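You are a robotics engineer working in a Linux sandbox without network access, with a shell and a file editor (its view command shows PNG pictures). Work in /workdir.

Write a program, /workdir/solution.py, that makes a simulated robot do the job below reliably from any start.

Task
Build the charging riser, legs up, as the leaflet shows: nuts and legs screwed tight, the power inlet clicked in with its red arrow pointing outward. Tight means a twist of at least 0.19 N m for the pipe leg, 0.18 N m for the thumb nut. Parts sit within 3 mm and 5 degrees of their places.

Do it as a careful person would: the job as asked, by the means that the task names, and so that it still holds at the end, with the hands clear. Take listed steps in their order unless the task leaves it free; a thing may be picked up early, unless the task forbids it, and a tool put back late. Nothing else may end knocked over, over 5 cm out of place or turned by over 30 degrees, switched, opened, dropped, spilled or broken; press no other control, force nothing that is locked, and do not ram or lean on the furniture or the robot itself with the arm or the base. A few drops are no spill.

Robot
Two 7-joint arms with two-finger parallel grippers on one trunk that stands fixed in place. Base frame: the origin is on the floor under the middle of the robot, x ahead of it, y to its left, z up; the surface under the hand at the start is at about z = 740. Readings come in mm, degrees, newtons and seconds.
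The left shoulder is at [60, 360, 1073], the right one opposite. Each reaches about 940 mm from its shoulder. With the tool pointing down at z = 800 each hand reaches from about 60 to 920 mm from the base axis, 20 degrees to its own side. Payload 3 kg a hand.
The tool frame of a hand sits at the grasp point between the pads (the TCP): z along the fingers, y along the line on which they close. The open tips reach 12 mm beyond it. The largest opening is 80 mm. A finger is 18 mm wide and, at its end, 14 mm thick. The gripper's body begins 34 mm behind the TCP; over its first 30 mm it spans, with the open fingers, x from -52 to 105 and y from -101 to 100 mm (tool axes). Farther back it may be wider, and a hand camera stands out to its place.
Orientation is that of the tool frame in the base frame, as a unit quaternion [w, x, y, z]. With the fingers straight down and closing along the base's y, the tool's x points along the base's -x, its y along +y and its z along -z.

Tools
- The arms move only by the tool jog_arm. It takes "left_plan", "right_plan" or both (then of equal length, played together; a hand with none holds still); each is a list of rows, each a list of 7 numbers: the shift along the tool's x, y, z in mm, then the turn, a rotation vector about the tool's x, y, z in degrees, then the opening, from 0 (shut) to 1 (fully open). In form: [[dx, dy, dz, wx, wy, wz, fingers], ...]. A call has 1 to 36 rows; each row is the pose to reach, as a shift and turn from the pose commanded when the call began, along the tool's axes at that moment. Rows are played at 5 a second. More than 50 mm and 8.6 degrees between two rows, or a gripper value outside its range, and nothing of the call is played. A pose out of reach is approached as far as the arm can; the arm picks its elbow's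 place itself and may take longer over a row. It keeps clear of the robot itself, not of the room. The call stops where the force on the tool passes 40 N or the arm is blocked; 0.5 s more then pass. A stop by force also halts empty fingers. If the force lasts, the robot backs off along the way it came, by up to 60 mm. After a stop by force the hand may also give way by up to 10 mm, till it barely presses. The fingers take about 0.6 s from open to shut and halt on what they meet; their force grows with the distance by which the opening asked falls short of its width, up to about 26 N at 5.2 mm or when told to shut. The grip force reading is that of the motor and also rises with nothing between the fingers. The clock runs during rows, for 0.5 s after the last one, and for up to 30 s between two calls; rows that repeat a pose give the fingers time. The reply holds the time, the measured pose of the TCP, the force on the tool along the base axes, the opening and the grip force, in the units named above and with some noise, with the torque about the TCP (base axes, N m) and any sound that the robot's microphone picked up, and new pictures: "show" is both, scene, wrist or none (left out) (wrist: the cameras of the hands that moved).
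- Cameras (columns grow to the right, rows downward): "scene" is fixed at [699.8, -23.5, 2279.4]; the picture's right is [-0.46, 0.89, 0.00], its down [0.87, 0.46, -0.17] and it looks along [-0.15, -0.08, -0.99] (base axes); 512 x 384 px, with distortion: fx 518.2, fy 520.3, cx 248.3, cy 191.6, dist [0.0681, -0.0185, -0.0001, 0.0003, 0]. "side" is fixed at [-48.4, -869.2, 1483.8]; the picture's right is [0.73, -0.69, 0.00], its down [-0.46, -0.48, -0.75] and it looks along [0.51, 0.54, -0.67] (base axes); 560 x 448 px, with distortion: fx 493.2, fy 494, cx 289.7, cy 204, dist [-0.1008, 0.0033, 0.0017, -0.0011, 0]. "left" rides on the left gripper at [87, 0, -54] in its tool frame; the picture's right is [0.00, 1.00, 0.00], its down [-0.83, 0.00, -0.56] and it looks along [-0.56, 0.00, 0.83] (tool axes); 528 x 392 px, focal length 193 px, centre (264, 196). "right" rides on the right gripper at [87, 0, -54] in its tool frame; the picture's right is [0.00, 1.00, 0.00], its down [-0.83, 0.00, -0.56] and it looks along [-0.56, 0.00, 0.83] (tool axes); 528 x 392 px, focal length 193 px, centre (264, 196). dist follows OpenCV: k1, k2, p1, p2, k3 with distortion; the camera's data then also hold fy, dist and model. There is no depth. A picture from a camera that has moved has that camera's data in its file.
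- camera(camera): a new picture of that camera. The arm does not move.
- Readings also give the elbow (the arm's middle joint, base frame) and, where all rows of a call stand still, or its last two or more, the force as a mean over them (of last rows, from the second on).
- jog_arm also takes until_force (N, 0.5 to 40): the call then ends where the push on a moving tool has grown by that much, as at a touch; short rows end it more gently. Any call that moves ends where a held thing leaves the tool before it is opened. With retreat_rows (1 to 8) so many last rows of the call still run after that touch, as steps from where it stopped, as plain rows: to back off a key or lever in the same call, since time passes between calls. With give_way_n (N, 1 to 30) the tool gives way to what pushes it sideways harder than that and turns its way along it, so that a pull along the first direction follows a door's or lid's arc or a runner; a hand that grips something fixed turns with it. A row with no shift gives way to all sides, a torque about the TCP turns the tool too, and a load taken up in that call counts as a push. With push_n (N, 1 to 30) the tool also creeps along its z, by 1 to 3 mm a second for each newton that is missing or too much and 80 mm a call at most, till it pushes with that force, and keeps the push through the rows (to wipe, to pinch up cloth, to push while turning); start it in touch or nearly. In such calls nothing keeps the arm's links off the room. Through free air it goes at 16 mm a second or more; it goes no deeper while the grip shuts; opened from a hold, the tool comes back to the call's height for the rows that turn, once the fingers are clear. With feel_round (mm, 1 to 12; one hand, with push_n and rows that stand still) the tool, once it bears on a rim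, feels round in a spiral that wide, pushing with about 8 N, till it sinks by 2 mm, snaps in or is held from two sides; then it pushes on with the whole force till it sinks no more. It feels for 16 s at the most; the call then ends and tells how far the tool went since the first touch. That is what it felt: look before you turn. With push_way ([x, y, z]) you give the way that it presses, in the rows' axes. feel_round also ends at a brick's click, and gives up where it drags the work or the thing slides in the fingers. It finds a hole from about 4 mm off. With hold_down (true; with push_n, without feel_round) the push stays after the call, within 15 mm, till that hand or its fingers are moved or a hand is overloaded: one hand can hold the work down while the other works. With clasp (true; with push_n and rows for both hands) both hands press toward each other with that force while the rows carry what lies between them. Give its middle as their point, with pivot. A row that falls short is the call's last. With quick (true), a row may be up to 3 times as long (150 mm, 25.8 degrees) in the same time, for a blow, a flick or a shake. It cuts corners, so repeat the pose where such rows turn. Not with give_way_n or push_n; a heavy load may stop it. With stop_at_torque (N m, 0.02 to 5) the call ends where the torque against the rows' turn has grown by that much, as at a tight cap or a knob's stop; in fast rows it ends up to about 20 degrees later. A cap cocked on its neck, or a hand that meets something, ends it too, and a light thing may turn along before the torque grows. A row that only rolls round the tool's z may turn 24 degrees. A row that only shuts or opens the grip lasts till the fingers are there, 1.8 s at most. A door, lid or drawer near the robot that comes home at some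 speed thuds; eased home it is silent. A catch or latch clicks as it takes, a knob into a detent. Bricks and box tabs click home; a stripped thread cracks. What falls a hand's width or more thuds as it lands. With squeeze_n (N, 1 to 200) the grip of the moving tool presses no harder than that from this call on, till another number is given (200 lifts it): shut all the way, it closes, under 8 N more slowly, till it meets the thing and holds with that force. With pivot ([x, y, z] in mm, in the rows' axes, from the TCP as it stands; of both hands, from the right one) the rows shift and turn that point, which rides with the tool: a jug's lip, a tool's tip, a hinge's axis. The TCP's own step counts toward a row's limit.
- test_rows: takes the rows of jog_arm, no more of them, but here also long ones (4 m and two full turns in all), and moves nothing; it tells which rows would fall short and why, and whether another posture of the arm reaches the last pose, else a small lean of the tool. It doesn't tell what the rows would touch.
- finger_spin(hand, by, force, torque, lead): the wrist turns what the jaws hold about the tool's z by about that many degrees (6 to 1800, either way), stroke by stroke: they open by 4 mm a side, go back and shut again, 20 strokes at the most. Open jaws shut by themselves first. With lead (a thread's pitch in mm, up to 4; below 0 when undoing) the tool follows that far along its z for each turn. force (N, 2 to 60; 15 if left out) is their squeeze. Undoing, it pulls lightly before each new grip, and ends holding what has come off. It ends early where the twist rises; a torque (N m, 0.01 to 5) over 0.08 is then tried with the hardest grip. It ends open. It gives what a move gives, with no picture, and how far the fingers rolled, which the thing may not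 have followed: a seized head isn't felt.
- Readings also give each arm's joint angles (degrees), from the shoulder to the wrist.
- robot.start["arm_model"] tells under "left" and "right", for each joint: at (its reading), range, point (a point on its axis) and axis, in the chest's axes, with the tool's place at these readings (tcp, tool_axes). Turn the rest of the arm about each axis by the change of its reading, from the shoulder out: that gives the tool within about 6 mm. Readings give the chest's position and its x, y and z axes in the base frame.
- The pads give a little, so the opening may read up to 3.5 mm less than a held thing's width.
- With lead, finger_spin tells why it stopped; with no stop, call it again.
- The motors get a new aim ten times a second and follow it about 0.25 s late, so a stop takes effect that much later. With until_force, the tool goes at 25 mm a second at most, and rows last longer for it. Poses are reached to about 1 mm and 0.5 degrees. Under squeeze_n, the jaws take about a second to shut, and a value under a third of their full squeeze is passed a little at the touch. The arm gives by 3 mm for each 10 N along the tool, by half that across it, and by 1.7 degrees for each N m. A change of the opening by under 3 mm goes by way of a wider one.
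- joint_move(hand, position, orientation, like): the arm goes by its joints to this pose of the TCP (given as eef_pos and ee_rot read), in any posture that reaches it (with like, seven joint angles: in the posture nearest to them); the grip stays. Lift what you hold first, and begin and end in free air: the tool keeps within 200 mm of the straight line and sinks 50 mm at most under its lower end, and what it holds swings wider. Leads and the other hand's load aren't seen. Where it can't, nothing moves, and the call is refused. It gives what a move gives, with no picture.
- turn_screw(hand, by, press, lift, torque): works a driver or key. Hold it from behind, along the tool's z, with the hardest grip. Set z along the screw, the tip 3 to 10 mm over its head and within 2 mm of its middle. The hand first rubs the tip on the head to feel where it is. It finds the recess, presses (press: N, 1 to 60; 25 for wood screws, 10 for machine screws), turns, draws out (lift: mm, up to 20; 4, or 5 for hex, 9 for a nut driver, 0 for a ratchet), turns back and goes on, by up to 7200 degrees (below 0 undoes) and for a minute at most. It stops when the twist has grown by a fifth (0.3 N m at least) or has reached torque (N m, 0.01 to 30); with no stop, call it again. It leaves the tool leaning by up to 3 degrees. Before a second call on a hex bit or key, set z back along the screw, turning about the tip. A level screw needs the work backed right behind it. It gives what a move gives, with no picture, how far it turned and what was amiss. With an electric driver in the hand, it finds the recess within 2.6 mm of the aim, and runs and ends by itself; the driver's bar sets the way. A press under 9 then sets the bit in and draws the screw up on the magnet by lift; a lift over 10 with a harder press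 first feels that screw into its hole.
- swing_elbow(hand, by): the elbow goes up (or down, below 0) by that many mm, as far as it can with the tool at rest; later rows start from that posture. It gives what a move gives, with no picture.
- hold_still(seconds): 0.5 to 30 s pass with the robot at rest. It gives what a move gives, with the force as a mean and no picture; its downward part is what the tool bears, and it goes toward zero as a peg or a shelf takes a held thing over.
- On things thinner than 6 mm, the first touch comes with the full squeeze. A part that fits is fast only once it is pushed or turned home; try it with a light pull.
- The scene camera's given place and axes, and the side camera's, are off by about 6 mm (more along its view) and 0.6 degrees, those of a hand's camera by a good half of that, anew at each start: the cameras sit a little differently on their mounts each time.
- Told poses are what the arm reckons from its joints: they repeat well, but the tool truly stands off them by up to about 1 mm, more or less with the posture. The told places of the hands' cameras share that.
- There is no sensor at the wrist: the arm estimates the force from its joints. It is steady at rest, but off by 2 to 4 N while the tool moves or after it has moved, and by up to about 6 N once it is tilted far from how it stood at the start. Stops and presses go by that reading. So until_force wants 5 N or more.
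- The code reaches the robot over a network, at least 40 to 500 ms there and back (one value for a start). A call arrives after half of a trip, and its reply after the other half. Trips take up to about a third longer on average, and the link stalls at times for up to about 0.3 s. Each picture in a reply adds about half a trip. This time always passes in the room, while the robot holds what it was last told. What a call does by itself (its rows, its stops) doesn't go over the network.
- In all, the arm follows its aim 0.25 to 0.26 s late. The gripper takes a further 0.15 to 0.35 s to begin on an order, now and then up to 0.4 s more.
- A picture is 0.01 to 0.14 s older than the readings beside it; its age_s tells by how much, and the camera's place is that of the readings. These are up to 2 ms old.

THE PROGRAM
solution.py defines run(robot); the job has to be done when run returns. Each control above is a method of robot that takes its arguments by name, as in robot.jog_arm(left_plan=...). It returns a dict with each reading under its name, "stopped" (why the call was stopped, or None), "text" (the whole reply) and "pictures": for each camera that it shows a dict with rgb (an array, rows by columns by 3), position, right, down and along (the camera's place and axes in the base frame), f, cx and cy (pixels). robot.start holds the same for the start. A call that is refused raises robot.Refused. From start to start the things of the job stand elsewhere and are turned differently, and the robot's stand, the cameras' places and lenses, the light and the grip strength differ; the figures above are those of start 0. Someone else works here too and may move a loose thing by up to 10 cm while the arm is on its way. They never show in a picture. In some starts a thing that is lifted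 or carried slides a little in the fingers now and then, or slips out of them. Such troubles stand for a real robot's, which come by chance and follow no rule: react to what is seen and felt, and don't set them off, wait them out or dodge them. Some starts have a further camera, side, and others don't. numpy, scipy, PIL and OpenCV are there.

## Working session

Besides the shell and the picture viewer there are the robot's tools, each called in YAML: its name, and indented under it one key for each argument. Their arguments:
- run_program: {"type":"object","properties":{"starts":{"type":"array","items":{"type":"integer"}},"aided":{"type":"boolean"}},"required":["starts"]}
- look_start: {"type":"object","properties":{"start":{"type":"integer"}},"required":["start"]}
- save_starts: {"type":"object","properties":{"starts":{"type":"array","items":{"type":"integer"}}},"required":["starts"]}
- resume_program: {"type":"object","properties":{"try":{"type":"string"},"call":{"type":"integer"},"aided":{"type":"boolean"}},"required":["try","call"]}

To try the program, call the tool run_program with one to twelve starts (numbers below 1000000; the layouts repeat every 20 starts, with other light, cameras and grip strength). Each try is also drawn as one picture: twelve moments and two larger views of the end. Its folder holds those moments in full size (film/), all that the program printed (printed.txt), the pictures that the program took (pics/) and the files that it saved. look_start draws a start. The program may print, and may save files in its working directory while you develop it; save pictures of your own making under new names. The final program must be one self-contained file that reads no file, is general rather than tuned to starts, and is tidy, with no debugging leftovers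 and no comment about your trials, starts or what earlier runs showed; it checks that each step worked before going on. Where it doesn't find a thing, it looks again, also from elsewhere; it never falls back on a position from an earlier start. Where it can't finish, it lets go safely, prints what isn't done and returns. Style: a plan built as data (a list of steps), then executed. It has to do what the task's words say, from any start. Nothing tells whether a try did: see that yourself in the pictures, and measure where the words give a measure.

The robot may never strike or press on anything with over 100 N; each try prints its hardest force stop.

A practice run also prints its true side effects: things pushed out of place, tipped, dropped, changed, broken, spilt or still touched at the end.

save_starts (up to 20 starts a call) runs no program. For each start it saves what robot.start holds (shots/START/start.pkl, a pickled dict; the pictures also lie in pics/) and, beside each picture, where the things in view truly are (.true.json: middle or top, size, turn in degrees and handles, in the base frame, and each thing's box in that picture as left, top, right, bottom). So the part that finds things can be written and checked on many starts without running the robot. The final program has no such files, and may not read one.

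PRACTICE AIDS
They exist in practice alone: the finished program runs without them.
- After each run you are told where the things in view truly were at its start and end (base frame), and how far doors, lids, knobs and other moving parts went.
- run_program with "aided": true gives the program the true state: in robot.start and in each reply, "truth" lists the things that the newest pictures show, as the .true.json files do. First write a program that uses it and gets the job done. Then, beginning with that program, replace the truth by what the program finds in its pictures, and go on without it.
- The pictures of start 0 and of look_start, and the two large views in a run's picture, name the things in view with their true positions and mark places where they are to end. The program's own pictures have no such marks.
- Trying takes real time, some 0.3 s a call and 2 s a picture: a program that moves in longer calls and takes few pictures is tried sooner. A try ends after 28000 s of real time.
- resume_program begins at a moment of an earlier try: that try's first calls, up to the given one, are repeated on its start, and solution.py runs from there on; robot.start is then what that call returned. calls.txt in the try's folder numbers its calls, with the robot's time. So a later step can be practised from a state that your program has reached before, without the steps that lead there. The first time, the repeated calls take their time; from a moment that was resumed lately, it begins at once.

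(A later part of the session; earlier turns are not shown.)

```bash
cd /workdir && cat src/c_vision.py && cat src/dev.py && cat build.py
```

```text
# ---------------------------------------------------------------- seeing

def finger_solids(opening):
    """The corners of the pads and of the shanks, in the tool's frame."""
    pad = grid((-9, 9), (0, 14.5), (-7, 11))
    shank = np.r_[grid((-9, 9), (10, 15), (-6,)), grid((-9, 9), (12, 27), (-22, -36))]
    return [(solid + (0, opening / 2, 0)) * (1, side, 1) for solid in (pad, shank) for side in (1, -1)]


def ramp(value, low, high):
    return np.clip((value - low) / (high - low), 0, 1)


def sample(image, pixels, how=cv2.INTER_LINEAR):
    """The image's values at a table of pixels."""
    return cv2.remap(image, pixels.astype(np.float32), None, how, borderMode=cv2.BORDER_REPLICATE)


class Camera:
    """What is known of a hand camera: its pose in the tool's frame, and the colour in which it shows the table."""

    def __init__(self, picture, tool):
        self.mount = inv(tool) @ pose_from(picture["position"], [picture[axis] for axis in ("right", "down", "along")])
        self.table_colour = None


class View:
    """A picture of a hand camera, with the pose that the tool had."""

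    def __init__(self, picture, camera, tool, opening):
        self.camera, self.tool = camera, tool
        self.focus, self.middle = picture["f"], np.array([picture["cx"], picture["cy"]]) - 0.5
        self.rgb = cv2.GaussianBlur(picture["rgb"].astype(np.float32), (0, 0), 0.6)
        self.lab = cv2.cvtColor(self.rgb / 255, cv2.COLOR_RGB2Lab) * np.float32([1, 1.5, 1.5])
        self.clear = np.zeros(self.rgb.shape[:2], np.float32)
        self.clear[1:int(self.pixels(apply(tool, (14, 0, -34)))[1]) - 2, 1:-1] = 1
        self.blank(self.clear, finger_solids(opening), tool)
        self.clear = cv2.erode(self.clear, np.ones((7, 7)))

    @property
    def pose(self):
        return self.tool @ self.camera.mount

    def pixels(self, points):
        local = apply(inv(self.pose), points)
        return np.clip(self.middle + self.focus * local[..., :2] / np.maximum(local[..., 2:], 0.01), -9000, 9000)

    def on_level(self, pixel, z):
        ray = self.pose[:3, :3] @ np.r_[pixel - self.middle, self.focus]
        return self.pose[:3, 3] + ray * (z - self.pose[2, 3]) / ray[2]

    def blank(self, mask, solids, pose):
        for solid in solids:
            cv2.fillConvexPoly(mask, cv2.convexHull(self.pixels(apply(pose, solid)).round().astype(np.int32)), 0)

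    def without(self, parts):
        """The same picture, with these parts left out of account."""
        view = copy.copy(self)
        view.clear = self.clear.copy()
        for part in parts:
            self.blank(view.clear, part.kind.shape.solids, part.pose)
        view.clear = cv2.erode(view.clear, np.ones((5, 5)))
        return view

    @cached_property
    def shades(self):
        """For each shade, how much each pixel has of it, from 0 to 1."""
        red, green, blue = np.log((self.rgb + 8) / (self.camera.table_colour + 8)).transpose(2, 0, 1)
        cool, yellow = (blue - red) / 2, 2 * green - red - blue
        warm, grey = ramp(cool, 0.21, 0.14), ramp(cool, 0.11, 0.19) * ramp(cool, 0.46, 0.39)
        return {"warm": warm, "gold": warm * ramp(yellow, 0.05, 0.12), "blue": ramp(cool, 0.34, 0.42),
                "dark": np.maximum(grey * ramp(green, 0.75, 0.4), ramp(green, -0.7, -1.1)),
                "white": grey * ramp(green, -0.05, 0.2), "bore": ramp(green, -0.1, -0.6),
                "table": warm * ramp(yellow, 0.12, 0.06) * ramp(abs(green), 0.7, 0.5)}

    @cached_property
    def grain(self):
        """The edge at each pixel as a complex number: its strength, up to 1, and twice its normal's angle."""
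        down, right = np.gradient(self.lab, axis=(0, 1))
        return ((right + 1j * down) ** 2).sum(2) / ((right ** 2 + down ** 2).sum(2) + 6) * self.clear

    def shows(self, pixels):
        return sample(self.clear, pixels[None], cv2.INTER_NEAREST)[0] > 0

    def contour(self, shape, pose):
        """Points on the edges that the shape would show: in its own frame, in the picture, and the outward normals."""
        outlines = [self.pixels(apply(pose, solid)).astype(np.float32) for solid in shape.solids]
        orders = [cv2.convexHull(outline, returnPoints=False)[:, 0] for outline in outlines]
        loops = [solid[order[::-1]] for solid, order in zip(shape.solids, orders)]
        loops += [mark for mark in shape.marks if (inv(pose) @ self.pose)[2, 3] > mark[0, 2]]
        points, ahead = [], []
        for number, loop in enumerate(loops):
            sides = np.roll(loop, -1, axis=0) - loop
            ends = np.cumsum(norm(sides, axis=1))
            marks = np.arange(0.7, ends[-1], 0.16 * np.sqrt(ends[-1]))
            side = np.searchsorted(ends, marks)
            way = sides[side] / norm(sides[side], axis=1)[:, None]
            spots = loop[side] + sides[side] - way * (ends[side] - marks)[:, None]
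            free = np.ones(len(spots), bool)
            for other, (outline, order) in enumerate(zip(outlines, orders)):
                if other != number < len(outlines):
                    free &= [cv2.pointPolygonTest(outline[order], pixel.tolist(), False) < 0
                             for pixel in self.pixels(apply(pose, spots))]
            points.append(spots[free])
            ahead.append((spots + 0.2 * way)[free])
        points = np.vstack(points)
        pixels = self.pixels(apply(pose, points))
        normals = (self.pixels(apply(pose, np.vstack(ahead))) - pixels)[:, ::-1] * (-1, 1)
        return points, pixels, normals / (norm(normals, axis=1)[:, None] + 1e-9)

    def edges(self, shape, pose, reach):
        """Contour points that have an edge within reach pixels, that edge's pixel and normal, and how many were tried."""
        points, pixels, normals = self.contour(shape, pose)
        steps = np.arange(-reach - 0.75, reach + 0.8, 0.25)
        across = pixels[:, None] + steps[:, None] * normals[:, None]
        beside = normals[:, None, ::-1] * (-1, 1)
        profile = sum(sample(self.lab, across + k * beside, cv2.INTER_CUBIC) for k in (-1, 0, 1)) / 3
        change = profile[:, :-4] - profile[:, 4:]
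        strength = change[..., 0] if shape.bright_inside else norm(change, axis=2)
        before, here, after = strength[:, :-2], strength[:, 1:-1], strength[:, 2:]
        worth = np.where((here >= before) & (here > after) & (here > 1.5), here, 0)
        best = np.arange(len(points)), (worth * np.exp(-2 * (steps[3:-3] / reach) ** 2)).argmax(1)
        bend = np.minimum(before + after - 2 * here, -1e-6)
        offset = (steps[3:-3] + 0.125 * (before - after) / bend)[best]
        shown = self.shows(pixels)
        found = shown & (worth[best] > 0)
        return points[found], (pixels + offset[:, None] * normals)[found], normals[found], shown.sum()

    def match(self, shape, pose, span):
        """Shifts the pose on its level, by about span mm at most, to where its contour meets most edges."""
        points, pixels, normals = self.contour(shape, pose)
        middle = apply(pose, points.mean(0))
        reach = int(span * self.focus / norm(middle - self.pose[:3, 3])) + 1
        shifts = grid(*[range(-reach, reach + 1)] * 2)
        columns, rows = np.clip((pixels + shifts[:, None]).round().astype(int), 0, np.array(self.clear.T.shape) - 1).T
        scores = ((normals @ (1, -1j)) ** 2 @ self.grain[rows, columns]).real / len(points)
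        shift = self.on_level(self.pixels(middle) + shifts[scores.argmax()], middle[2]) - middle
        return scores.max(), pose_of(*shift) @ pose

    def blobs(self, kind, floor):
        """The places on this floor where the picture has a patch of the kind's colour and size, the likeliest first."""
        (height, radius), pitch = kind.core, 3.0
        xs, ys = (np.arange(-330, 330, pitch) + middle for middle in self.tool[:2, 3])
        plane = grid(xs, ys, [floor + height]).reshape(len(xs), len(ys), 3)
        pixels = self.pixels(plane)
        clear, shade = sample(self.clear, pixels), sample(self.shades[kind.shade], pixels)
        distance = norm(np.mgrid[-20:21, -20:21], axis=0) * pitch
        disc, rim = (area / area.sum() for area in (distance < radius, abs(distance - kind.radius - 9) < 4))
        score = (cv2.filter2D(shade * clear, -1, disc)
                 * cv2.filter2D(sample(self.shades["warm"], pixels) * (1 - shade) * clear, -1, rim))
        peaks = (score > 0.3) & (score == cv2.dilate(score, np.ones((11, 11))))
        return plane[peaks][np.argsort(-score[peaks])] - (0, 0, height)

    def colour_share(self, kind, pose):
        """How much of the part's core shows the kind's colour."""
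        height, radius = kind.core
        pixels = self.pixels(apply(pose, lathe((0.4 * radius, height), (0.8 * radius, height))))
        shown = self.shows(pixels)
        return sample(self.shades[kind.shade], pixels[None])[0] @ shown / max(shown.sum(), 16)


def misses(views, edges, pose):
    """How many pixels the shape's contour lies outside the edges that were found."""
    return np.concatenate([((view.pixels(apply(pose, points)) - pixels) * normals).sum(1)
                           for view, (points, pixels, normals, _) in zip(views, edges)])


def fit(shape, views, pose, free, frame=None, reaches=(3, 2, 1.5)):
    """Moves the pose along the free axes of the frame till the shape lies on the pictures' edges.

    Returns that pose and the share of the contour that agrees with it.
    """
    frame = pose_of(*pose[:3, 3]) if frame is None else frame

    def moved(values):
        return frame @ pose_of(*values[1:] @ np.eye(6)[free]) @ inv(frame) @ pose

    for reach in reaches:
        edges = [view.edges(shape, pose, reach) for view in views]
        if sum(len(found[0]) for found in edges) < 12:
            return pose, 0.0
        result = least_squares(lambda values: np.r_[misses(views, edges, moved(values)) + values[0],
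                                                    2 * values[0], 0.03 * values[1:]],
                               np.zeros(len(free) + 1), loss="cauchy", f_scale=reach / 5, ftol=1e-4)
        pose = moved(result.x)
    return pose, (abs(result.fun[:-len(result.x)]) < 0.7).sum() / sum(found[3] for found in edges)


def recognise(kind, view, guesses, span=9):
    """The pose of a part near the best of the guessed poses, and how sure that is, from 0 to 1."""
    score, pose = max((view.match(kind.shape, guess, span) for guess in guesses), key=lambda match: match[0])
    if score < 0.3:
        return pose, 0.0
    pose, agreement = fit(kind.shape, [view], pose, [X, Y] + [RZ] * bool(kind.symmetry))
    return pose, score * agreement * min(1, 1.3 * view.colour_share(kind, pose))


def spot(loops, views, middle, span, turns):
    """Finds a large bright outline roughly, within span mm of the pose `middle` and on its level."""
    pitch = 3.0
    half = int(norm(np.vstack(loops), axis=1).max() / pitch) + 4
    steps = np.arange(-span // pitch - half, span // pitch + half) * pitch
    plane = grid(steps, steps, [0]).reshape(len(steps), len(steps), 3)
    slopes, seen, best = 0, 0.5, (-1, None)
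    for view in views:
        pixels = view.pixels(apply(middle, plane))
        slope = np.dstack(np.gradient(cv2.GaussianBlur(sample(view.lab[..., 0], pixels), (0, 0), 1.2)))
        clear = sample(view.clear, pixels)[..., None]
        slopes, seen = slopes + slope * clear / (norm(slope, axis=2, keepdims=True) + 1.5), seen + clear
    for turn in turns:
        mask = np.zeros((2 * half + 1, 2 * half + 1), np.float32)
        corners = [loop[:, :2] @ pose_of(rz=turn)[1::-1, :2].T / pitch + half for loop in loops]
        cv2.fillPoly(mask, [loop.round().astype(np.int32) for loop in corners], 1)
        template = np.dstack(np.gradient(cv2.GaussianBlur(mask, (0, 0), 1.2)))
        scores = cv2.matchTemplate(slopes / seen, template / norm(template, axis=2).sum(), cv2.TM_CCORR)
        _, score, _, (column, row) = cv2.minMaxLoc(scores)
        if score > best[0]:
            best = score, middle @ pose_of(*plane[row + half, column + half], rz=turn)
    return best[::-1]


def calibrate(views, board):
    """Finds the mount of the views' camera together with the board's pose, which is returned with its agreement."""
    camera = views[0].camera
    for reach in (6, 4, 2, 1.5):
        edges, mount = [view.edges(BOARD, board, reach) for view in views], camera.mount

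        def errors(values):
            camera.mount = mount @ pose_of(*values[:6])
            return np.r_[misses(views, edges, board @ pose_of(*values[6:9], rz=values[9])) + values[10],
                         0.01 * values]

        values = least_squares(errors, np.zeros(11), loss="cauchy", f_scale=reach / 5, ftol=1e-5).x
        camera.mount, board = mount @ pose_of(*values[:6]), board @ pose_of(*values[6:9], rz=values[9])
    return fit(BOARD, views, board, [X, Y, Z, RZ], reaches=(1.5,))


import pickle, time, sys
np.set_printoptions(precision=2, suppress=True, linewidth=220)
TRACE = open("trace.txt", "w")
VIEWS = open("views.pkl", "wb")
NCALL = [0, 0]
def note(*a):
    print("##", *a, file=TRACE, flush=True)
def trace_call(arm, control, arguments, reply):
    NCALL[0] += 1
    extra = [l.replace("the commanded pose now lies on the row's line, as far along as the tool got", "").replace("the force on the tool changed by as much as was asked", "TOUCH").replace("the commanded pose is now the measured one", "") for l in reply["text"].split("\n") if not l.startswith(("left_", "right_", "chest", "time_s", "left joints", "right joints", "stops so far"))]
    args = {("n" if k.endswith("plan") else k): (len(v) if k.endswith("plan") else v) for k, v in arguments.items() if k not in ("position", "orientation", "like", "hand", "camera")}
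    e = vector_of(arm.pose @ inv(FINGERS_DOWN))
    print(NCALL[0], reply["time_s"], arm.side[0], control[:3], " ".join(f"{k[:5]}={v}" for k, v in args.items()), *e[:3].round(1), "y%.1f t%.1f" % (yaw_of(arm.pose @ inv(FINGERS_DOWN)), 180 - tilt_of(arm.pose)), "F", *arm.force.round().astype(int), "tw%.2f" % arm.twist, "o%.1f" % arm.opening, "j", *arm.joints.round().astype(int), *extra, file=TRACE, flush=True)
def log_view(arm, reply):
    NCALL[0] += 1
    picture, truth = reply["pictures"][arm.side], reply.get("truth")
    why = sys._getframe(2).f_code.co_name
    print(NCALL[0], "view", NCALL[1], why, file=TRACE, flush=True)
    pickle.dump(dict(n=NCALL[1], call=NCALL[0], why=why, side=arm.side, picture=picture, truth=truth, mount=arm.camera.mount, colour=arm.camera.table_colour, tool=arm.pose, opening=arm.opening, load=arm.load and (arm.load.kind.name, arm.load.pose)), VIEWS); VIEWS.flush()
    NCALL[1] += 1
import sys,re
final='final' in sys.argv
parts=['a_geometry']+([] if final else ['dev'])+['b_kit','c_vision','d_arm','e_bench','f_work']+[a for a in sys.argv[1:] if a.startswith('exp')]
s=''.join(open(f'/workdir/src/{p}.py').read() for p in parts)
if final: s=''.join(l for l in s.splitlines(True) if '#DEV' not in l)
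compile(s,'solution.py','exec')
open('/workdir/solution.py','w').write(s);print(len(s.splitlines()),'lines')
```

```bash
cd /workdir && cat src/d_arm.py && cat src/e_bench.py
```

```text
# ---------------------------------------------------------------- arms

FINGERS_DOWN = pose_of(ry=180)
WRIST_MIDDLE, WRIST_SPAN = -45, 150     # the part of joint 7's range that plans may use
STROKE = 270                            # of the wrist in screwing
TOUCH = 8                               # N
TIPS = 13                               # how far the fingers reach beyond the grasp point
ROW_SHIFT, ROW_TURN, ROW_ROLL, MOST_ROWS = 45, 8.4, 23.5, 36


class Linkage:
    """The kinematics of one arm."""

    def __init__(self, model, chest):
        self.zero = np.array(model["at"])
        self.points = apply(chest, model["point"])
        self.axes = np.array([chest[:3, :3] @ axis / norm(axis) for axis in model["axis"]])
        self.tool = chest @ pose_from(model["tcp"], model["tool_axes"])
        self.shoulder = self.points[0]
        self.roll_sign = np.sign(self.axes[6] @ self.tool[:3, 2])

    def forward(self, joints):
        """The tool's pose, and a point on each joint's axis with that axis."""
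        motion, points, axes = np.eye(4), [], []
        for point, axis, angle in zip(self.points, self.axes, joints - self.zero):
            points.append(apply(motion, point))
            axes.append(motion[:3, :3] @ axis)
            turn = pose_of(0, 0, 0, *axis * angle)
            turn[:3, 3] = point - apply(turn, point)
            motion = motion @ turn
        return motion @ self.tool, np.array(points), np.array(axes)

    def bearing(self, pose):
        return np.degrees(np.arctan2(pose[1, 3] - self.shoulder[1], pose[0, 3] - self.shoulder[0]))

    def posture(self, pose):
        """The joint angles that reach the pose with the elbow up, or None."""
        joints = np.array([self.bearing(pose) * np.sign(self.axes[0, 2]), 20, 0, 125, 0, 35, 0])
        joints[6] = self.roll_sign * yaw_of(inv(self.forward(joints)[0]) @ pose)
        ease = np.array([1, 1, 0.2, 1, 1, 1, 1])
        for _ in range(25):
            tool, points, axes = self.forward(joints)
            error = np.r_[pose[:3, 3] - tool[:3, 3], 300 * np.radians(vector_of(pose @ inv(tool))[3:])]
            if norm(error) < 1:
                joints[6] = WRIST_MIDDLE + wrapped(joints[6] - WRIST_MIDDLE)
                return joints
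            slope = np.c_[np.cross(axes, tool[:3, 3] - points), 300 * axes].T * ease
            step = np.degrees(ease * (slope.T @ np.linalg.solve(slope @ slope.T + 25 * np.eye(6), error)))
            joints += step / max(1, abs(step).max() / 30)
            joints[3] = max(joints[3], 44)
        return None

    def reaches(self, pose):
        """Whether the pose is reached with room to spare in the elbow and the wrist."""
        joints = self.posture(pose)
        return joints is not None and 50 < joints[3] < 168 and abs(joints[6] - WRIST_MIDDLE) < WRIST_SPAN

    def forearm_skin(self, joints):
        """Points on the underside of balls that cover the wrist and the forearm."""
        _, points, axes = self.forward(joints)
        wrist, elbow, inward = points[5], points[3], -np.sign(self.shoulder[1]) * axes[5]
        balls = [(0, -10, 50), (0, 75, 52), (0.15, 80, 42), (0.3, 75, 38), (0.45, 60, 42), (0.6, 15, 62)]
        return np.vstack([wrist + part * (elbow - wrist) + aside * inward + radius * BALL_SKIN
                          for part, aside, radius in balls])


HAND_SKIN = np.vstack([skin(solid, 12) for solid in (
    grid((-30, 30), (-101, 101), (-100, -34)), grid((-52, -30), (-25, 25), (-75, -34)),     # body
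    grid((30, 112), (-24, 24), (-90, -40)), lathe((85, -125), (85, -190)))])                # camera, wrist
FINGER_SKIN = np.vstack([skin(solid, 4) for solid in finger_solids(0)[::2]])
BALL_SKIN = np.vstack([ring(np.cos(angle), -np.sin(angle), 12) for angle in (0, 0.6, 1.2)])


def fingers_skin(*openings):
    return np.vstack([(FINGER_SKIN + (0, opening / 2, 0)) * (1, side, 1) for opening in openings for side in (1, -1)])


class Arm:
    """One arm: its latest readings, the pose it was last told to hold, and its moves."""

    def __init__(self, robot, side):
        start = robot.start
        self.robot, self.side, self.outward = robot, side, 1 if side == "left" else -1
        self.linkage = Linkage(start["arm_model"][side], pose_from(start["chest position"], start["chest axes"]))
        self.load = None    # the part in the fingers, with its pose in the tool's frame
        self.sounds = []
        self.read(start)
        self.aim, self.jaws = self.pose, self.opening
        self.camera = Camera(start["pictures"][side], self.pose)

    def read(self, reply):
        w, x, y, z = reply[f"{self.side}_ee_rot"]
        self.pose = pose_of(*reply[f"{self.side}_eef_pos"], *Rotation.from_quat([x, y, z, w]).as_rotvec(degrees=True))
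        self.joints = np.array(reply[f"{self.side}_joint angles"])
        self.opening = reply[f"{self.side}_opening"]
        self.sounds += re.findall(r"\w+", str(reply.get("heard", "")))
        self.force = np.array(reply[f"{self.side}_force"])  #DEV
        self.twist = -float(self.pose[:3, 2] @ reply[f"{self.side}_ft_torque"])  #DEV

    def call(self, control, **arguments):
        try:
            reply = getattr(self.robot, control)(**arguments)
        except self.robot.Refused as refusal:
            raise Trouble(f"the {self.side} arm refused a move: {refusal}") from refusal
        self.read(reply)
        trace_call(self, control, arguments, reply)  #DEV
        return reply

    def look(self):
        reply = self.robot.camera(camera=self.side)
        log_view(self, reply)  #DEV
        return View(reply["pictures"][self.side], self.camera, self.pose, self.opening)

    def play(self, poses, jaws=None, **options):
        """Plays one row for each pose, with the openings in mm. Tells whether a stop that was asked for ended it."""
        jaws = np.broadcast_to(self.jaws if jaws is None else jaws, len(poses))
        rows = [[*vector_of(inv(self.aim) @ pose).round(3).tolist(), float(np.clip(opening / 80, 0, 1))]
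                for pose, opening in zip(poses, jaws)]
        reply = self.call("jog_arm", **{f"{self.side}_plan": rows}, **options)
        text, stopped, self.jaws = reply["text"], reply["stopped"], jaws[-1]
        if "on the row's line" in text:
            self.aim = nearest_on([self.aim, *poses], self.pose)
        elif stopped or "out of reach" in text or norm((poses[-1] - self.pose)[:3, 3]) > 4:
            self.aim = self.pose
        else:
            self.aim = poses[-1] @ pose_of(*0.1 * vector_of(inv(poses[-1]) @ self.pose))
        if self.load and ("left the tool" in text or self.opening < 8):
            name, self.load = self.load.kind.name, None
            raise Trouble(f"the {name} slipped out of the fingers")
        if "out of reach" in text or (stopped and not options) or "blocked" in text:
            raise Trouble(f"the {self.side} arm fell short: {stopped or 'out of reach'}")
        return bool(stopped)

    def follow(self, poses, jaws=None, **options):
        return any(self.play(poses[first:first + MOST_ROWS], jaws, **options)
                   for first in range(0, len(poses), MOST_ROWS))

    def move(self, pose, jaws=None, stride=ROW_SHIFT):
        self.follow(line(self.aim, pose, stride) + [pose], jaws)

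    def feel_toward(self, pose, force=TOUCH):
        """Goes there slowly, and tells whether something withstood that force on the way."""
        return self.follow(line(self.aim, pose, 2.5 if force <= TOUCH else 1), until_force=force)

    def set_jaws(self, opening):
        self.play([self.aim], opening)

    def wrist_room(self, way):
        """How far the tool can still roll, that way round its z."""
        return way * STROKE / 2 - self.linkage.roll_sign * (self.joints[6] - WRIST_MIDDLE)

    def repose(self, pose):
        """Goes to the pose by the joints, to end with the elbow up. Tells whether there was a way."""
        x, y, z, w = Rotation.from_matrix(pose[:3, :3]).as_quat().tolist()
        try:
            self.call("joint_move", hand=self.side, position=pose[:3, 3].tolist(), orientation=[w, x, y, z],
                      like=self.linkage.posture(pose).tolist())
        except Trouble:
            return False
        self.aim = self.pose
        return True


def line(start, end, stride=ROW_SHIFT, roll=None):
    """Row poses from start to end. Of the rolls round the tool's z that lead there, the one nearest `roll` is taken."""
    across = np.cross(start[:3, 2], end[:3, 2])
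    lean = across / max(norm(across), 1e-9) * np.degrees(np.arctan2(norm(across), start[:3, 2] @ end[:3, 2]))
    spin = yaw_of(inv(pose_of(0, 0, 0, *lean) @ start) @ end)
    if roll is not None:
        spin = roll + wrapped(spin - roll)
    shift = end[:3, 3] - start[:3, 3]
    count = max(1, int(np.ceil(max(norm(shift) / stride, np.hypot(norm(lean), spin) / ROW_TURN))))
    poses = []
    for part in np.arange(1, count + 1) / count:
        poses.append(pose_of(0, 0, 0, *lean * part) @ start @ pose_of(rz=spin * part))
        poses[-1][:3, 3] = start[:3, 3] + shift * part
    return poses


def nearest_on(poses, pose):
    """The place on a path of row poses that comes nearest to the pose."""
    path = [start @ pose_of(*part * vector_of(inv(start) @ end))
            for start, end in zip(poses, poses[1:]) for part in np.linspace(0, 1, 25)]
    return min(path, key=lambda place: norm((place - pose) * (50, 50, 50, 1)))


def rolls(start, angle, stride=ROW_ROLL):
    """Row poses that only roll round the tool's z."""
    count = max(1, int(np.ceil(abs(angle) / stride)))
    return [start @ pose_of(rz=angle * k / count) for k in range(1, count + 1)]



# ---------------------------------------------------------------- the workbench

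SURE = 0.35     # the least score of a part that counts as seen


@dataclass(eq=False)
class Part:
    kind: Kind
    pose: np.ndarray
    score: float = 1.0
    failed: list = field(default_factory=list)     # the grasps that were tried on it


class Relief:
    """A map of how high things stand on the table."""
    PITCH, CORNER, CELLS = 2.0, np.array([0, -1000]), (600, 1000)

    def __init__(self, table, things):
        self.heights = np.full(self.CELLS, table, np.float32)
        solids = [apply(pose, solid) for solids, pose in things for solid in solids]
        for solid in sorted(solids, key=lambda solid: solid[:, 2].max()):
            cv2.fillConvexPoly(self.heights, cv2.convexHull(self.cells(solid)[:, ::-1]), solid[:, 2].max())
        self.widened = {0: self.heights}

    def cells(self, points):
        return ((points[:, :2] - self.CORNER) / self.PITCH).round().astype(np.int32)

    def headroom(self, points, margin):
        """How far the points stay above everything that lies within the margin beside them."""
        if margin not in self.widened:
            size = 2 * round(margin / self.PITCH) + 1
            self.widened[margin] = cv2.dilate(self.heights, cv2.getStructuringElement(cv2.MORPH_ELLIPSE, (size, size)))
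        rows, columns = np.clip(self.cells(points), 0, np.array(self.CELLS) - 1).T
        return (points[:, 2] - self.widened[margin][rows, columns]).min()

    def elbow_room(self, points):
        """The widest margin, of a few, with which the points are clear."""
        return next((margin for margin in (20, 12, 8, 4, 2) if self.headroom(points, margin) > -0.5), 0)


class Bench:
    """Where the board, the fixtures and the parts were last seen."""

    def __init__(self, board):
        self.board, self.table = board, board[2, 3] - BOARD_HEIGHT
        self.leaflet = self.rack = self.battens = None
        self.loose, self.fitted = [], []
        self.on_table = list(apply(board, BOARD_SOLIDS[0]))

    def seat(self, step):
        return self.board @ pose_of(*step.seat)

    def fixtures(self):
        things = zip((BOARD_SOLIDS, RACK_SOLIDS, BATTEN_SOLIDS, LEAFLET_SOLIDS),
                     (self.board, self.rack, self.battens, self.leaflet))
        return [thing for thing in things if thing[1] is not None]

    def relief(self, without=None):
        parts = [part for part in self.loose + self.fitted if part is not without]
        return Relief(self.table, self.fixtures() + [(part.kind.shape.solids, part.pose) for part in parts])

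    def find_fixtures(self, views):
        rack, score = spot(RACK_OUTLINE, views, raised(self.board, RACK_HEIGHT - BOARD_HEIGHT), 550, range(-90, 90, 2))
        self.rack = rack if score > 0.35 else self.rack
        behind = self.board @ pose_of(300, 0, -BOARD_HEIGHT)
        leaflet, score = spot(LEAFLET_OUTLINE, views, behind, 135, range(-30, 31))
        self.leaflet = leaflet if score > 0.25 else self.leaflet
        note("fixtures", vector_of(inv(self.board) @ rack), vector_of(inv(self.board) @ leaflet), score)  #DEV

    def follow_board(self, view, *held):
        """Brings the board's pose up to date, as it lies loose."""
        view = view.without(self.fitted + list(held))
        board, agreement = max((fit(BOARD, [view], self.board, [X, Y, Z, RZ], reaches=reaches)
                                for reaches in ((3, 2, 1.5), (12, 8, 4, 2, 1.5))), key=lambda result: result[1])
        note("board", vector_of(inv(self.board) @ board), round(agreement, 2))  #DEV
        if agreement > 0.5:
            for part in self.fitted:
                part.pose = board @ inv(self.board) @ part.pose
            self.board = board

    def guesses(self, kind, view, ground):
        """For each patch of the picture that may be a part of this kind, the poses that it might have."""
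        if kind is PLATE:
            for floor in (BATTEN_HEIGHT, 0):
                middle = pose_of(*view.tool[:2, 3], self.table + floor + kind.height)
                pose, _ = spot([rectangle(-27, 27, -100, 100)], [view], middle, 270, range(-90, 90, 2))
                yield [raised(pose, -kind.height)]
            return
        for floor in self.table + np.array([0, RACK_HEIGHT, BOARD_HEIGHT]):
            for place in view.blobs(kind, floor)[:12]:
                if abs(ground.headroom(place[None], 0)) < 2:
                    yield [pose_of(*place, rz=yaw) for yaw in np.arange(0, kind.symmetry or 1, 250 / kind.radius)]

    def notice(self, view):
        """Records the loose parts that the picture shows, and returns them."""
        ground, found = Relief(self.table, self.fixtures()[:2]), []
        unexplained = view.clear.copy()
        if self.leaflet is not None:
            view.blank(unexplained, LEAFLET_SOLIDS, self.leaflet)
        for part in self.fitted:
            view.blank(unexplained, part.kind.shape.solids, part.pose)

        def is_new(kind, pose):
            return sample(unexplained, view.pixels(apply(pose, [[(0, 0, kind.core[0])]])))[0, 0] > 0.5

        for kind in (LEG, PLATE, FLANGE, COIL, FOAM, INLET, NUT, GLIDE):
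            if kind not in [step.kind for step in PLAN[len(self.fitted):]]:
                continue
            sightings = [Part(kind, *recognise(kind, view, poses))
                         for poses in self.guesses(kind, view, ground) if is_new(kind, poses[0])]
            for part in sorted(sightings, key=lambda part: -part.score):
                if part.score > SURE and is_new(kind, part.pose):
                    view.blank(unexplained, kind.shape.solids, part.pose)
                    found.append(self.record(part))
        return found

    def record(self, seen):
        """Adds a sighting to the list of loose parts, or brings the part that it shows up to date."""
        if seen.kind is PLATE and self.battens is None and seen.pose[2, 3] > self.table + 5:
            self.battens = seen.pose
        if seen.score > 0.55:
            self.on_table.append(seen.pose[:3, 3])
        for part in self.loose:
            if part.kind is seen.kind and norm((part.pose - seen.pose)[:2, 3]) < 24:
                if seen.score > part.score - 0.2:
                    part.pose = seen.pose
                part.score = max(part.score, seen.score)
                return part
        self.loose.append(seen)
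        return seen

    def free_spots(self, kind):
        """Places on the table with room for a part and the fingers, the roomiest first."""
        relief, outline = self.relief(), cv2.convexHull(np.float32(self.on_table)[:, :2].copy())
        room = cv2.distanceTransform(np.uint8(relief.heights < self.table + 1), cv2.DIST_L2, 5) * relief.PITCH
        places = grid(range(300, 900, 16), range(-700, 700, 16), [self.table])
        places = places[[cv2.pointPolygonTest(outline, place[:2].tolist(), False) > 0 for place in places]]
        rooms = room[tuple(relief.cells(places).T)]
        return [(place, room) for place, room in zip(places, rooms - kind.radius) if room > 10]
```

```bash
cd /workdir && cat src/f_work.py
```

```text
# ---------------------------------------------------------------- the work

HIGH, LOW = 110, 45     # heights over a grasp from which the hand looks at the part
PRESS = 27              # N, with the fingertips
PROBES = [(0, 0, 0), *ring(1.1, 0, 6), *ring(2.2, 0, 10)]     # shifts with which a seat is felt for
TIGHT, JUST_TIGHT = 0.28, 0.2   # N m; the lower one serves where the fingers slip


@dataclass
class Grasp:
    arm: Arm
    part: Part
    hold: np.ndarray        # the tool's pose in the part's frame
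    opening: float          # on the way down
    direct: bool            # whether it also reaches the seat
    cost: float

    @property
    def tool(self):
        return self.part.pose @ self.hold


def width_between(kind, hold):
    return kind.waist or np.ptp(kind.corners @ hold[:3, 1])


def holds(kind, height):
    """The ways to hold a part that stands so high over the table, each with its lean."""
    turns = {0: range(0, 360, 15), 180: (90, 270)}.get(kind.symmetry, range(0, 360, 90))
    for lean in (0, 12, -12, 24, -24, 36, -36):
        tips = TIPS * np.cos(np.radians(lean)) + 9 * np.sin(np.radians(abs(lean)))
        for turn in turns:
            yield abs(lean), pose_of(z=max(kind.grip, tips + 1.5 - height), rz=turn) @ pose_of(ry=lean) @ FINGERS_DOWN


class Assembler:
    def __init__(self, robot):
        self.robot = robot
        self.arms = [Arm(robot, "left"), Arm(robot, "right")]
        self.arm = None     # the one at work; the other keeps out of its way
        self.bench = None
        self.taken_from = None

    # -------- moving about

    def body(self, arm, tool, *openings):
        """Points on the hand and the forearm with the tool at this pose."""
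        points = apply(tool, np.vstack([HAND_SKIN, *[fingers_skin(opening) for opening in openings]]))
        joints = arm.linkage.posture(tool)
        return points if joints is None else np.vstack([points, arm.linkage.forearm_skin(joints)])

    def rest_pose(self, arm):
        x, y, _ = arm.linkage.shoulder
        return pose_of(x + 340, y + 230 * arm.outward, TABLE_HEIGHT + 310) @ FINGERS_DOWN

    def use(self, arm):
        """Makes this the arm at work."""
        for other in self.arms:
            if other is not arm and norm((other.pose - self.rest_pose(other))[:3, 3]) > 30:
                self.arm = other
                self.travel(self.rest_pose(other), 80)
        self.arm = arm

    def travel(self, goal, jaws=None):
        """Takes the hand up, across and down to the goal, no higher than the things on the way require."""
        arm = self.arm
        here, there = arm.linkage.posture(arm.aim), arm.linkage.posture(goal)
        if there is None:
            raise Trouble(f"a place is beyond the {arm.side} arm's reach")
        here = arm.joints if here is None else here
        roll = (there[6] - here[6]) * arm.linkage.roll_sign
        height = max(arm.aim[2, 3], goal[2, 3])
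        if self.bench:
            relief = self.bench.relief()
            for pose in line(arm.aim, goal, 12, roll)[:-1]:
                points = self.body(arm, pose, arm.opening, jaws or arm.opening)
                if arm.load:
                    points = np.vstack([points, apply(pose @ arm.load.pose, arm.load.kind.skin)])
                height = max(height, pose[2, 3] + 12 - relief.headroom(points, 12))
        twisted = abs(arm.joints - here).max() > 75 and norm((goal - arm.aim)[:2, 3]) > 60 and not arm.load
        if twisted:
            height = max(height + 50, TABLE_HEIGHT + 200)
        start, end = (raised(pose, height - pose[2, 3]) for pose in (arm.aim, goal))
        poses = line(arm.aim, start) + [start] if height > arm.aim[2, 3] + 1 else []
        if twisted and arm.linkage.reaches(end):
            arm.follow(poses, jaws)
            poses, roll, start = [], (0 if arm.repose(end) else roll), arm.aim
        poses += line(start, end, roll=roll) + [end]
        arm.follow(poses + (line(end, goal) + [goal] if height > goal[2, 3] + 0.1 else []), jaws)

    def look_from(self, goal):
        """A picture from the goal, or from as near it as the arm reaches."""
        for back in range(0, 300, 20):
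            pose = pose_of(-back) @ goal
            if self.arm.linkage.reaches(pose):
                self.travel(pose, 80)
                break
        return self.arm.look()

    # -------- finding things

    def find_board(self):
        for ahead, aside in ((None, None), (480, 200), (400, 330), (620, 200)):
            for self.arm in self.arms if ahead else []:
                self.travel(pose_of(ahead, aside * self.arm.outward, TABLE_HEIGHT + 320) @ FINGERS_DOWN)
            views = [arm.look() for arm in self.arms]
            board, score = spot(BOARD.marks, views, pose_of(550, 0, TABLE_HEIGHT + BOARD_HEIGHT), 350, range(-90, 90, 3))
            if score > 0.25:
                return max((board, board @ pose_of(rz=180)), key=lambda pose: sum(
                    fit(BOARD, [view], pose, [X, Y, Z, RX, RY, RZ], reaches=(8, 4, 2, 1.5))[1] for view in views))
        raise Trouble("the board is nowhere to be seen")

    def calibrate_camera(self, board):
        """Learns how the camera of the arm at work sits and how it shows the table. Returns the board's pose."""
        side, views = self.arm.outward, []
        for height, turn, tip, lean in ((160, 0, 0, -20), (100, -90, 0, -30), (100, -170, 0, 0), (110, -80, -30, 0)):
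            place = board[:3, 3] + (-30, 55 * side, height)
            views.append(self.look_from(pose_of(*place, tip * side, lean) @ pose_of(rz=turn * side) @ FINGERS_DOWN))
        board, agreement = calibrate(views, board)
        note("calibrated", vector_of(board), agreement, vector_of(self.arm.camera.mount))  #DEV
        if agreement < 0.7:
            raise Trouble("the pictures of the board do not agree")
        around = grid(range(-200, 180, 10), range(-290, 291, 10), [-BOARD_HEIGHT])
        around = apply(board, around[(abs(around[:, :2]) > (135, 250)).any(1)])
        colours = [sample(view.rgb, view.pixels(around)[None])[0][view.shows(view.pixels(around))] for view in views]
        self.arm.camera.table_colour = np.median(np.vstack(colours), axis=0)
        return board

    def overviews(self, board, turn=0):
        """Pictures of the side of the table that belongs to the arm at work."""
        side = self.arm.outward
        return [self.look_from(pose_of(*board[:3, 3] + (x, y * side, 220), rz=-turn * side) @ FINGERS_DOWN)
                for x, y in ((-120, 140), (90, 280), (140, 480), (-90, 460))]

    def survey(self):
        board, views = self.find_board(), []
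        for arm in self.arms:
            self.use(arm)
            board = self.calibrate_camera(board)
            views += self.overviews(board)
        self.bench = Bench(board)
        self.bench.find_fixtures(views)
        for view in views:
            self.bench.notice(view)
        note("parts", *[f"\n   {p.kind.name} {vector_of(p.pose)[[0, 1, 2, 5]].round()} {p.score:.2f}" for p in sorted(self.bench.loose, key=lambda p: p.kind.name)])  #DEV

    def search(self, kind):
        """Looks over the whole table, from ever other sides, till a part of this kind is seen."""
        for turn, arm in itertools.product((0, 90, 170), sorted(self.arms, key=lambda arm: arm is not self.arm)):
            if any(part.kind is kind for part in self.bench.loose):
                return
            self.use(arm)
            for view in self.overviews(self.bench.board, turn):
                self.bench.notice(view)
        if not any(part.kind is kind for part in self.bench.loose):
            raise Stuck(f"no {kind.name} is to be seen")

    # -------- planning

    def placings(self, arm, kind, hold, place, step=None):
        """The tool poses within reach that put a part, held like this, at the place."""
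        period = kind.symmetry if step and kind.symmetry else 20
        tools = [place @ pose_of(rz=turn) @ hold for turn in range(0, 360, period)]
        return [tool for tool in tools if not (step and step.slots and abs(tool[:3, 1] @ place[:3, 0]) < 0.7)
                and arm.linkage.reaches(tool)]

    def grasps(self, part, step):
        """The best grasp that each arm has for the part."""
        kind, relief, seat = part.kind, self.bench.relief(without=part), self.bench.seat(step)
        for arm in self.arms:
            best, direct, linkage = None, {}, arm.linkage
            for lean, hold in holds(kind, part.pose[2, 3] - self.bench.table):
                tool, width = part.pose @ hold, width_between(kind, hold)
                if best and best.cost < lean + 30 * bool(lean):
                    break
                if not (linkage.reaches(tool) and linkage.reaches(raised(tool, HIGH))):
                    continue
                room, opening = max((relief.elbow_room(self.body(arm, tool, width, width + gap)) + gap / 8, width + gap)
                                    for gap in (18, 8))
                key = hold.tobytes() if kind.symmetry else lean
                if key not in direct:
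                    direct[key] = not lean and bool(self.placings(arm, kind, hold, seat, step))
                wrist = abs(linkage.posture(tool)[6] - WRIST_MIDDLE) / WRIST_SPAN
                failures = sum(1 + 2 * (other.arm is arm) + 2 * np.allclose(other.hold, hold, atol=0.1)
                               for other in part.failed)
                cost = (lean + 30 * (not direct[key]) + 80 / room + 100 * (room < 2.5) + 3 * wrist ** 2 + 8 * failures
                        + 3 * (arm is not self.arm) + 20 * (linkage.bearing(tool) * arm.outward < -60)
                        + 60 * max(0, 0.55 - part.score) + norm((part.pose - seat)[:2, 3]) / 200)
                if not best or cost < best.cost:
                    best = Grasp(arm, part, hold, opening, direct[key], cost)
            if best:
                yield best

    def choose_grasp(self, step):
        self.search(step.kind)
        grasps = [grasp for part in self.bench.loose if part.kind is step.kind for grasp in self.grasps(part, step)]
        if not grasps:
            self.bench.loose = [part for part in self.bench.loose if part.kind is not step.kind]
            raise Trouble(f"no {step.kind.name} is within reach")
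        return min(grasps, key=lambda grasp: grasp.cost)

    # -------- picking up

    def look_at(self, grasp, height):
        """Looks at the part from over its grasp, and tells whether it still stands there."""
        part, bench = grasp.part, self.bench
        self.travel(raised(grasp.tool, height), grasp.opening)
        view = self.arm.look()
        if height == HIGH:
            bench.notice(view)
        pose, score = recognise(part.kind, view, [part.pose])
        note("look", part.kind.name, height, vector_of(inv(part.pose) @ pose), round(score, 2))  #DEV
        if score < 0.2:
            bench.loose.remove(part)
            if height != HIGH:
                bench.notice(self.look_from(raised(grasp.tool, HIGH)))
            raise Trouble(f"the {part.kind.name} is no longer where it was")
        part.pose = pose
        return view

    def pick_up(self, step):
        """Takes a part for the step into a hand, and tells whether that hand can seat it."""
        grasp = self.choose_grasp(step)
        arm, part, kind = grasp.arm, grasp.part, step.kind
        note("grasp", kind.name, arm.side, vector_of(grasp.tool @ FINGERS_DOWN), grasp.opening, grasp.direct, round(grasp.cost, 1))  #DEV
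        self.use(arm)
        part.failed.append(grasp)
        views = [self.look_at(grasp, height) for height in (HIGH, LOW)]
        free = [X, Y] + [RZ] * bool(kind.symmetry)
        pose, agreement = fit(kind.shape, views, part.pose, free + [Z])
        note("height", vector_of(inv(part.pose) @ pose), round(agreement, 2))  #DEV
        if abs((pose - part.pose)[2, 3]) > 3.5 and pose[2, 3] > self.bench.table and agreement > 0.6:
            part.pose = pose
        arm.play(line(arm.aim, raised(grasp.tool, 25)))
        if arm.feel_toward(grasp.tool):
            if arm.pose[2, 3] > grasp.tool[2, 3] + 5:
                raise Trouble(f"the fingers met something beside the {kind.name}")
            arm.move(raised(arm.aim, 1))
        arm.set_jaws(0)
        if abs(arm.opening + 1 - width_between(kind, grasp.hold)) > 3.5:
            raise Trouble(f"the fingers did not close on the {kind.name}")
        self.bench.loose.remove(part)
        self.taken_from = part.pose
        pose = arm.pose @ inv(grasp.hold)
        pose = pose_of(*pose[:2, 3], part.pose[2, 3], rz=yaw_of(pose))
        seen, score = fit(kind.shape, [arm.look()], pose, [X], pose_of(rz=yaw_of(arm.pose)), (6, 3, 1.5))
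        arm.load = Part(kind, inv(arm.pose) @ (seen if score > 0.4 else pose))
        note("gripped", vector_of(arm.load.pose @ grasp.hold), round(score, 2))  #DEV
        self.draw_out()
        return grasp.direct

    def draw_out(self):
        """Slides a part out from under whatever overhangs it, and lifts it."""
        arm, relief = self.arm, self.bench.relief()
        top = apply(arm.pose @ arm.load.pose, arm.load.kind.skin)
        top[:, 2] = top[:, 2].max()
        if arm.load.kind.height < BATTEN_HEIGHT and relief.headroom(top, 2) < 0:
            points = np.vstack([top - (0, 0, arm.load.kind.height - 2), self.body(arm, arm.pose, arm.opening)])
            shifts = np.vstack([ring(distance, 1, 16) for distance in (12, 20, 28, 36, 44)])
            shift = max(shifts, key=lambda shift: min(4, relief.elbow_room(points + shift)))
            arm.move(pose_of(*shift) @ arm.aim, stride=6)
        arm.move(raised(arm.aim, 30), stride=20)

    # -------- putting down

    def check_load(self):
        """Looks how the part sits in the fingers now, as it may have slid down or turned. Returns the picture."""
        arm, view = self.arm, self.arm.look()
        shape, pose = arm.load.kind.shape, arm.pose @ arm.load.pose
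        _, guess = view.match(shape, pose, 12)
        turned, agreement = fit(shape, [view], guess, [X, Y, Z, RY], arm.pose)
        guess = max((raised(pose, -drop) for drop in np.arange(-3, 9, 0.7)), key=lambda at: view.match(shape, at, 0)[0])
        slid, slid_agreement = fit(shape, [view], guess, [Z])
        note("load", vector_of(inv(arm.pose) @ turned @ inv(arm.load.pose)), round(agreement, 2), round((slid - pose)[2, 3], 2), round(slid_agreement, 2), "SLID" * bool(abs(slid - pose)[2, 3] > 1.2), "TURNED" * bool(slid_agreement < 0.7 * agreement))  #DEV
        if max(agreement, slid_agreement) > 0.4:
            is_turned = slid_agreement < (0.9 if arm.load.kind is PLATE else 0.7) * agreement
            arm.load.pose = inv(arm.pose) @ (turned if is_turned else slid)
        return view

    def let_go(self, gap=14):
        arm = self.arm
        arm.load = None
        arm.set_jaws(arm.opening + gap)
        arm.move(raised(arm.aim, LOW + 10), stride=20)

    def resting_place(self, step):
        """A pose for the held part on the table, if possible one from which it can be taken straight to its seat."""
        arm, kind, relief = self.arm, self.arm.load.kind, self.bench.relief()
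        upright = pose_of(z=kind.grip) @ FINGERS_DOWN
        takers = [other for other in self.arms if self.placings(other, kind, upright, self.bench.seat(step))]
        users = [arm] + takers[:1] * (arm not in takers)

        def cost(spot):
            place, room = spot
            strain = sum(max(0, abs(norm((place - user.linkage.shoulder)[:2]) - 560) - 170) for user in users)
            walled = relief.headroom(ring(110, 45) + place, 20) < 0
            return 2 * strain + 40 * walled + 3000 / min(room, 45) + norm(place - arm.pose[:3, 3]) / 10

        tried, found = [], []
        for place, _ in sorted(self.bench.free_spots(kind), key=cost):
            if len(tried) == 12 or any(norm(place - other) < 45 for other in tried):
                continue
            tried.append(place)
            tools = self.placings(arm, kind, inv(arm.load.pose), pose_of(*place))
            rooms = [relief.elbow_room(self.body(arm, raised(tool, 3), arm.opening, arm.opening + 14))
                     - self.roll_to(tool) / 100 for tool in tools]
            if tools and max(rooms) > 8:
                found.append(tools[np.argmax(rooms)] @ arm.load.pose)
                if any(grasp.direct and grasp.cost < 25 for grasp in self.grasps(Part(kind, found[-1]), step)):
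                    return found[-1]
        return found[0] if found else self.taken_from

    def set_down(self, step):
        arm, target = self.arm, self.resting_place(step)
        note("set down", vector_of(target))  #DEV
        self.travel(raised(target, 18) @ inv(arm.load.pose))
        self.check_load()
        arm.play(line(arm.aim, raised(target, 8) @ inv(arm.load.pose)))
        arm.feel_toward(raised(target, -4) @ inv(arm.load.pose))
        self.bench.record(Part(arm.load.kind, target))
        self.let_go()

    def roll_to(self, tool):
        return abs(self.arm.linkage.posture(tool)[6] - self.arm.joints[6])

    # -------- seating

    def gap(self, step):
        """How high the held part stands over its seat."""
        return (self.arm.pose @ self.arm.load.pose - self.bench.seat(step))[2, 3]

    def lower_in(self, step):
        """Lines the held part up with its seat and lowers it as far as it slides freely."""
        arm, bench = self.arm, self.bench
        tools, relief = self.placings(arm, step.kind, inv(arm.load.pose), bench.seat(step), step), bench.relief()
        if not tools:
            raise Trouble(f"the seat is out of reach with the {step.kind.name} held like this")

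        def worth(tool):
            wound_up = arm.linkage.roll_sign * (arm.linkage.posture(tool)[6] - WRIST_MIDDLE) < 0
            return relief.elbow_room(self.body(arm, tool)) + 3 * bool(step.pitch and wound_up) - self.roll_to(tool) / 100

        turn = inv(bench.seat(step)) @ max(tools, key=worth) @ arm.load.pose

        def tool_at(height, shift=()):
            return pose_of(*shift) @ raised(bench.seat(step), height) @ turn @ inv(arm.load.pose)

        for shifts in (PROBES[:7], PROBES):
            self.travel(tool_at(step.entry + 16))
            bench.follow_board(self.check_load(), Part(step.kind, arm.pose @ arm.load.pose))
            for shift in shifts:
                arm.move(tool_at(step.entry + 3, shift), stride=8)
                arm.feel_toward(tool_at(step.rest - 4, shift))
                note("touch gap", round(self.gap(step), 1), "rest", step.rest, "entry", step.entry, np.round(shift, 1))  #DEV
                if self.gap(step) < min(step.rest + 2.5, (step.rest + step.entry) / 2):
                    return
                arm.move(tool_at(step.entry + 3, shift), stride=8)
        raise Trouble(f"the {step.kind.name} does not go into its seat")

    def press_home(self, step):
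        """Presses on the part with shut fingers till it is down and, if it clicks, has clicked."""
        arm, top = self.arm, raised(self.bench.seat(step), step.kind.height)
        home = pose_of(*top[:2, 3], top[2, 3] + TIPS, rz=yaw_of(arm.aim @ FINGERS_DOWN)) @ FINGERS_DOWN
        arm.move(raised(home, step.entry + 25), 0)
        arm.move(raised(home, step.entry + 3))
        arm.feel_toward(raised(home, -3))
        for _ in range(4):
            arm.feel_toward(raised(home, -12), PRESS)
            gap = (arm.pose - home)[2, 3]
            note("pressed gap", round(gap, 1), arm.sounds)  #DEV
            is_home = abs(gap) < 1.5 and not (step.clicks and arm.sounds[-1:] not in (["snap"], ["click"]))
            if is_home:
                break
        arm.move(raised(home, LOW))
        arm.set_jaws(60)
        return is_home

    def screw_tight(self, step):
        """Turns the held part stroke by stroke, and tells whether it has twice withstood the tightening torque."""
        arm, stops, turned = self.arm, 0, 0
        arm.load, width, top = None, arm.opening, arm.pose[2, 3]
        thread = 360 * step.rest / step.pitch
        while turned < thread + 900:
            if turned or arm.wrist_room(1) < 60:
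                arm.set_jaws(width + 8)
                arm.play(rolls(arm.aim, arm.wrist_room(-1)))
            angle, before = arm.wrist_room(1), arm.pose
            start = raised(arm.aim, top - step.pitch * min(thread, turned + angle) / 360 - arm.aim[2, 3])
            torque = TIGHT if turned < thread + 300 else JUST_TIGHT
            stopped = arm.play([arm.aim, start] + rolls(start, angle), 0, stop_at_torque=torque)
            angle = wrapped(yaw_of(inv(before) @ arm.pose) - 150) + 150
            turned += max(angle, 1)
            note("stroke", round(angle), round(turned), stopped, (arm.pose - self.bench.seat(step))[:2, 3])  #DEV
            stops = stops + 1 if stopped else 0
            if stops >= 2 and angle < 60:
                return True
        return False

    def is_seated(self, step, view):
        seat = self.bench.seat(step)
        pose, agreement = fit(step.kind.shape, [view], seat, [X, Y] + [RZ] * bool(step.kind.symmetry))
        high, high_agreement = fit(step.kind.shape, [view], seat, [Z], reaches=(6, 3, 1.5))
        share = view.colour_share(step.kind, seat)
        note("seated?", vector_of(inv(seat) @ pose)[[0, 1, 5]], round(agreement, 2), "z %.1f %.2f" % ((high - seat)[2, 3], high_agreement), "colour %.2f" % share, "match %.2f" % view.match(step.kind.shape, seat, 2)[0])  #DEV
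        return True

    def seat(self, step):
        arm = self.arm
        self.lower_in(step)
        if step.push:
            arm.feel_toward(raised(arm.aim, -self.gap(step) - 6), step.push)
            note("pushed gap", round(self.gap(step), 1))  #DEV
        if step.pitch and not self.screw_tight(step):
            note("NOT TIGHT")  #DEV
            print(f"The fingers slip on the {step.kind.name}; it may not be tight.")
        self.let_go(8 if step.slots else 14)
        if step.push and not self.press_home(step):
            note("NOT HOME")  #DEV
            print(f"The {step.kind.name} may not be quite home.")
        view = arm.look()
        self.bench.follow_board(view)
        if not self.is_seated(step, view):
            raise Trouble(f"the {step.kind.name} is not in its seat")
        self.bench.fitted.append(Part(step.kind, self.bench.seat(step)))

    # -------- carrying out the plan

    def recover(self, step):
        """Frees the hand after some trouble, and looks round from above."""
        arm = self.arm
        arm.set_jaws(arm.jaws)
        if arm.load and arm.opening > 8:
            arm.move(raised(arm.aim, 40), stride=10)
            self.set_down(step)
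            return
        arm.load = None
        if arm.jaws < arm.opening - 5:
            arm.set_jaws(arm.opening + 8)
        arm.move(raised(arm.aim, 40), stride=15)
        self.bench.notice(self.look_from(raised(arm.aim, max(0, self.bench.table + 190 - arm.aim[2, 3]))))

    def carry_out(self, step):
        for _ in range(7):
            try:
                if self.pick_up(step):
                    return self.seat(step)
                self.set_down(step)
            except Stuck:
                raise
            except Trouble as trouble:
                print(f"{step.kind.name}: {trouble}; trying again")
                note("TROUBLE", trouble)  #DEV
                self.recover(step)
        raise Stuck(f"the {step.kind.name} could not be fitted")

    def withdraw(self):
        if self.arm and self.arm.load:
            self.recover(PLAN[len(self.bench.fitted)])
        self.use(None)


def run(robot):
    assembler, done = Assembler(robot), 0
    try:
        assembler.survey()
        for step in PLAN:
            note("STEP", done, step.kind.name, step.seat)  #DEV
            assembler.carry_out(step)
            done += 1
    except Trouble as trouble:
        print(f"Stopped: {trouble}. Not fitted: {', '.join(step.kind.name for step in PLAN[done:])}.")
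    else:
        print("The riser is built.")
    try:
        assembler.withdraw()
    except Trouble as trouble:
        print(f"The hands could not be withdrawn: {trouble}.")
```

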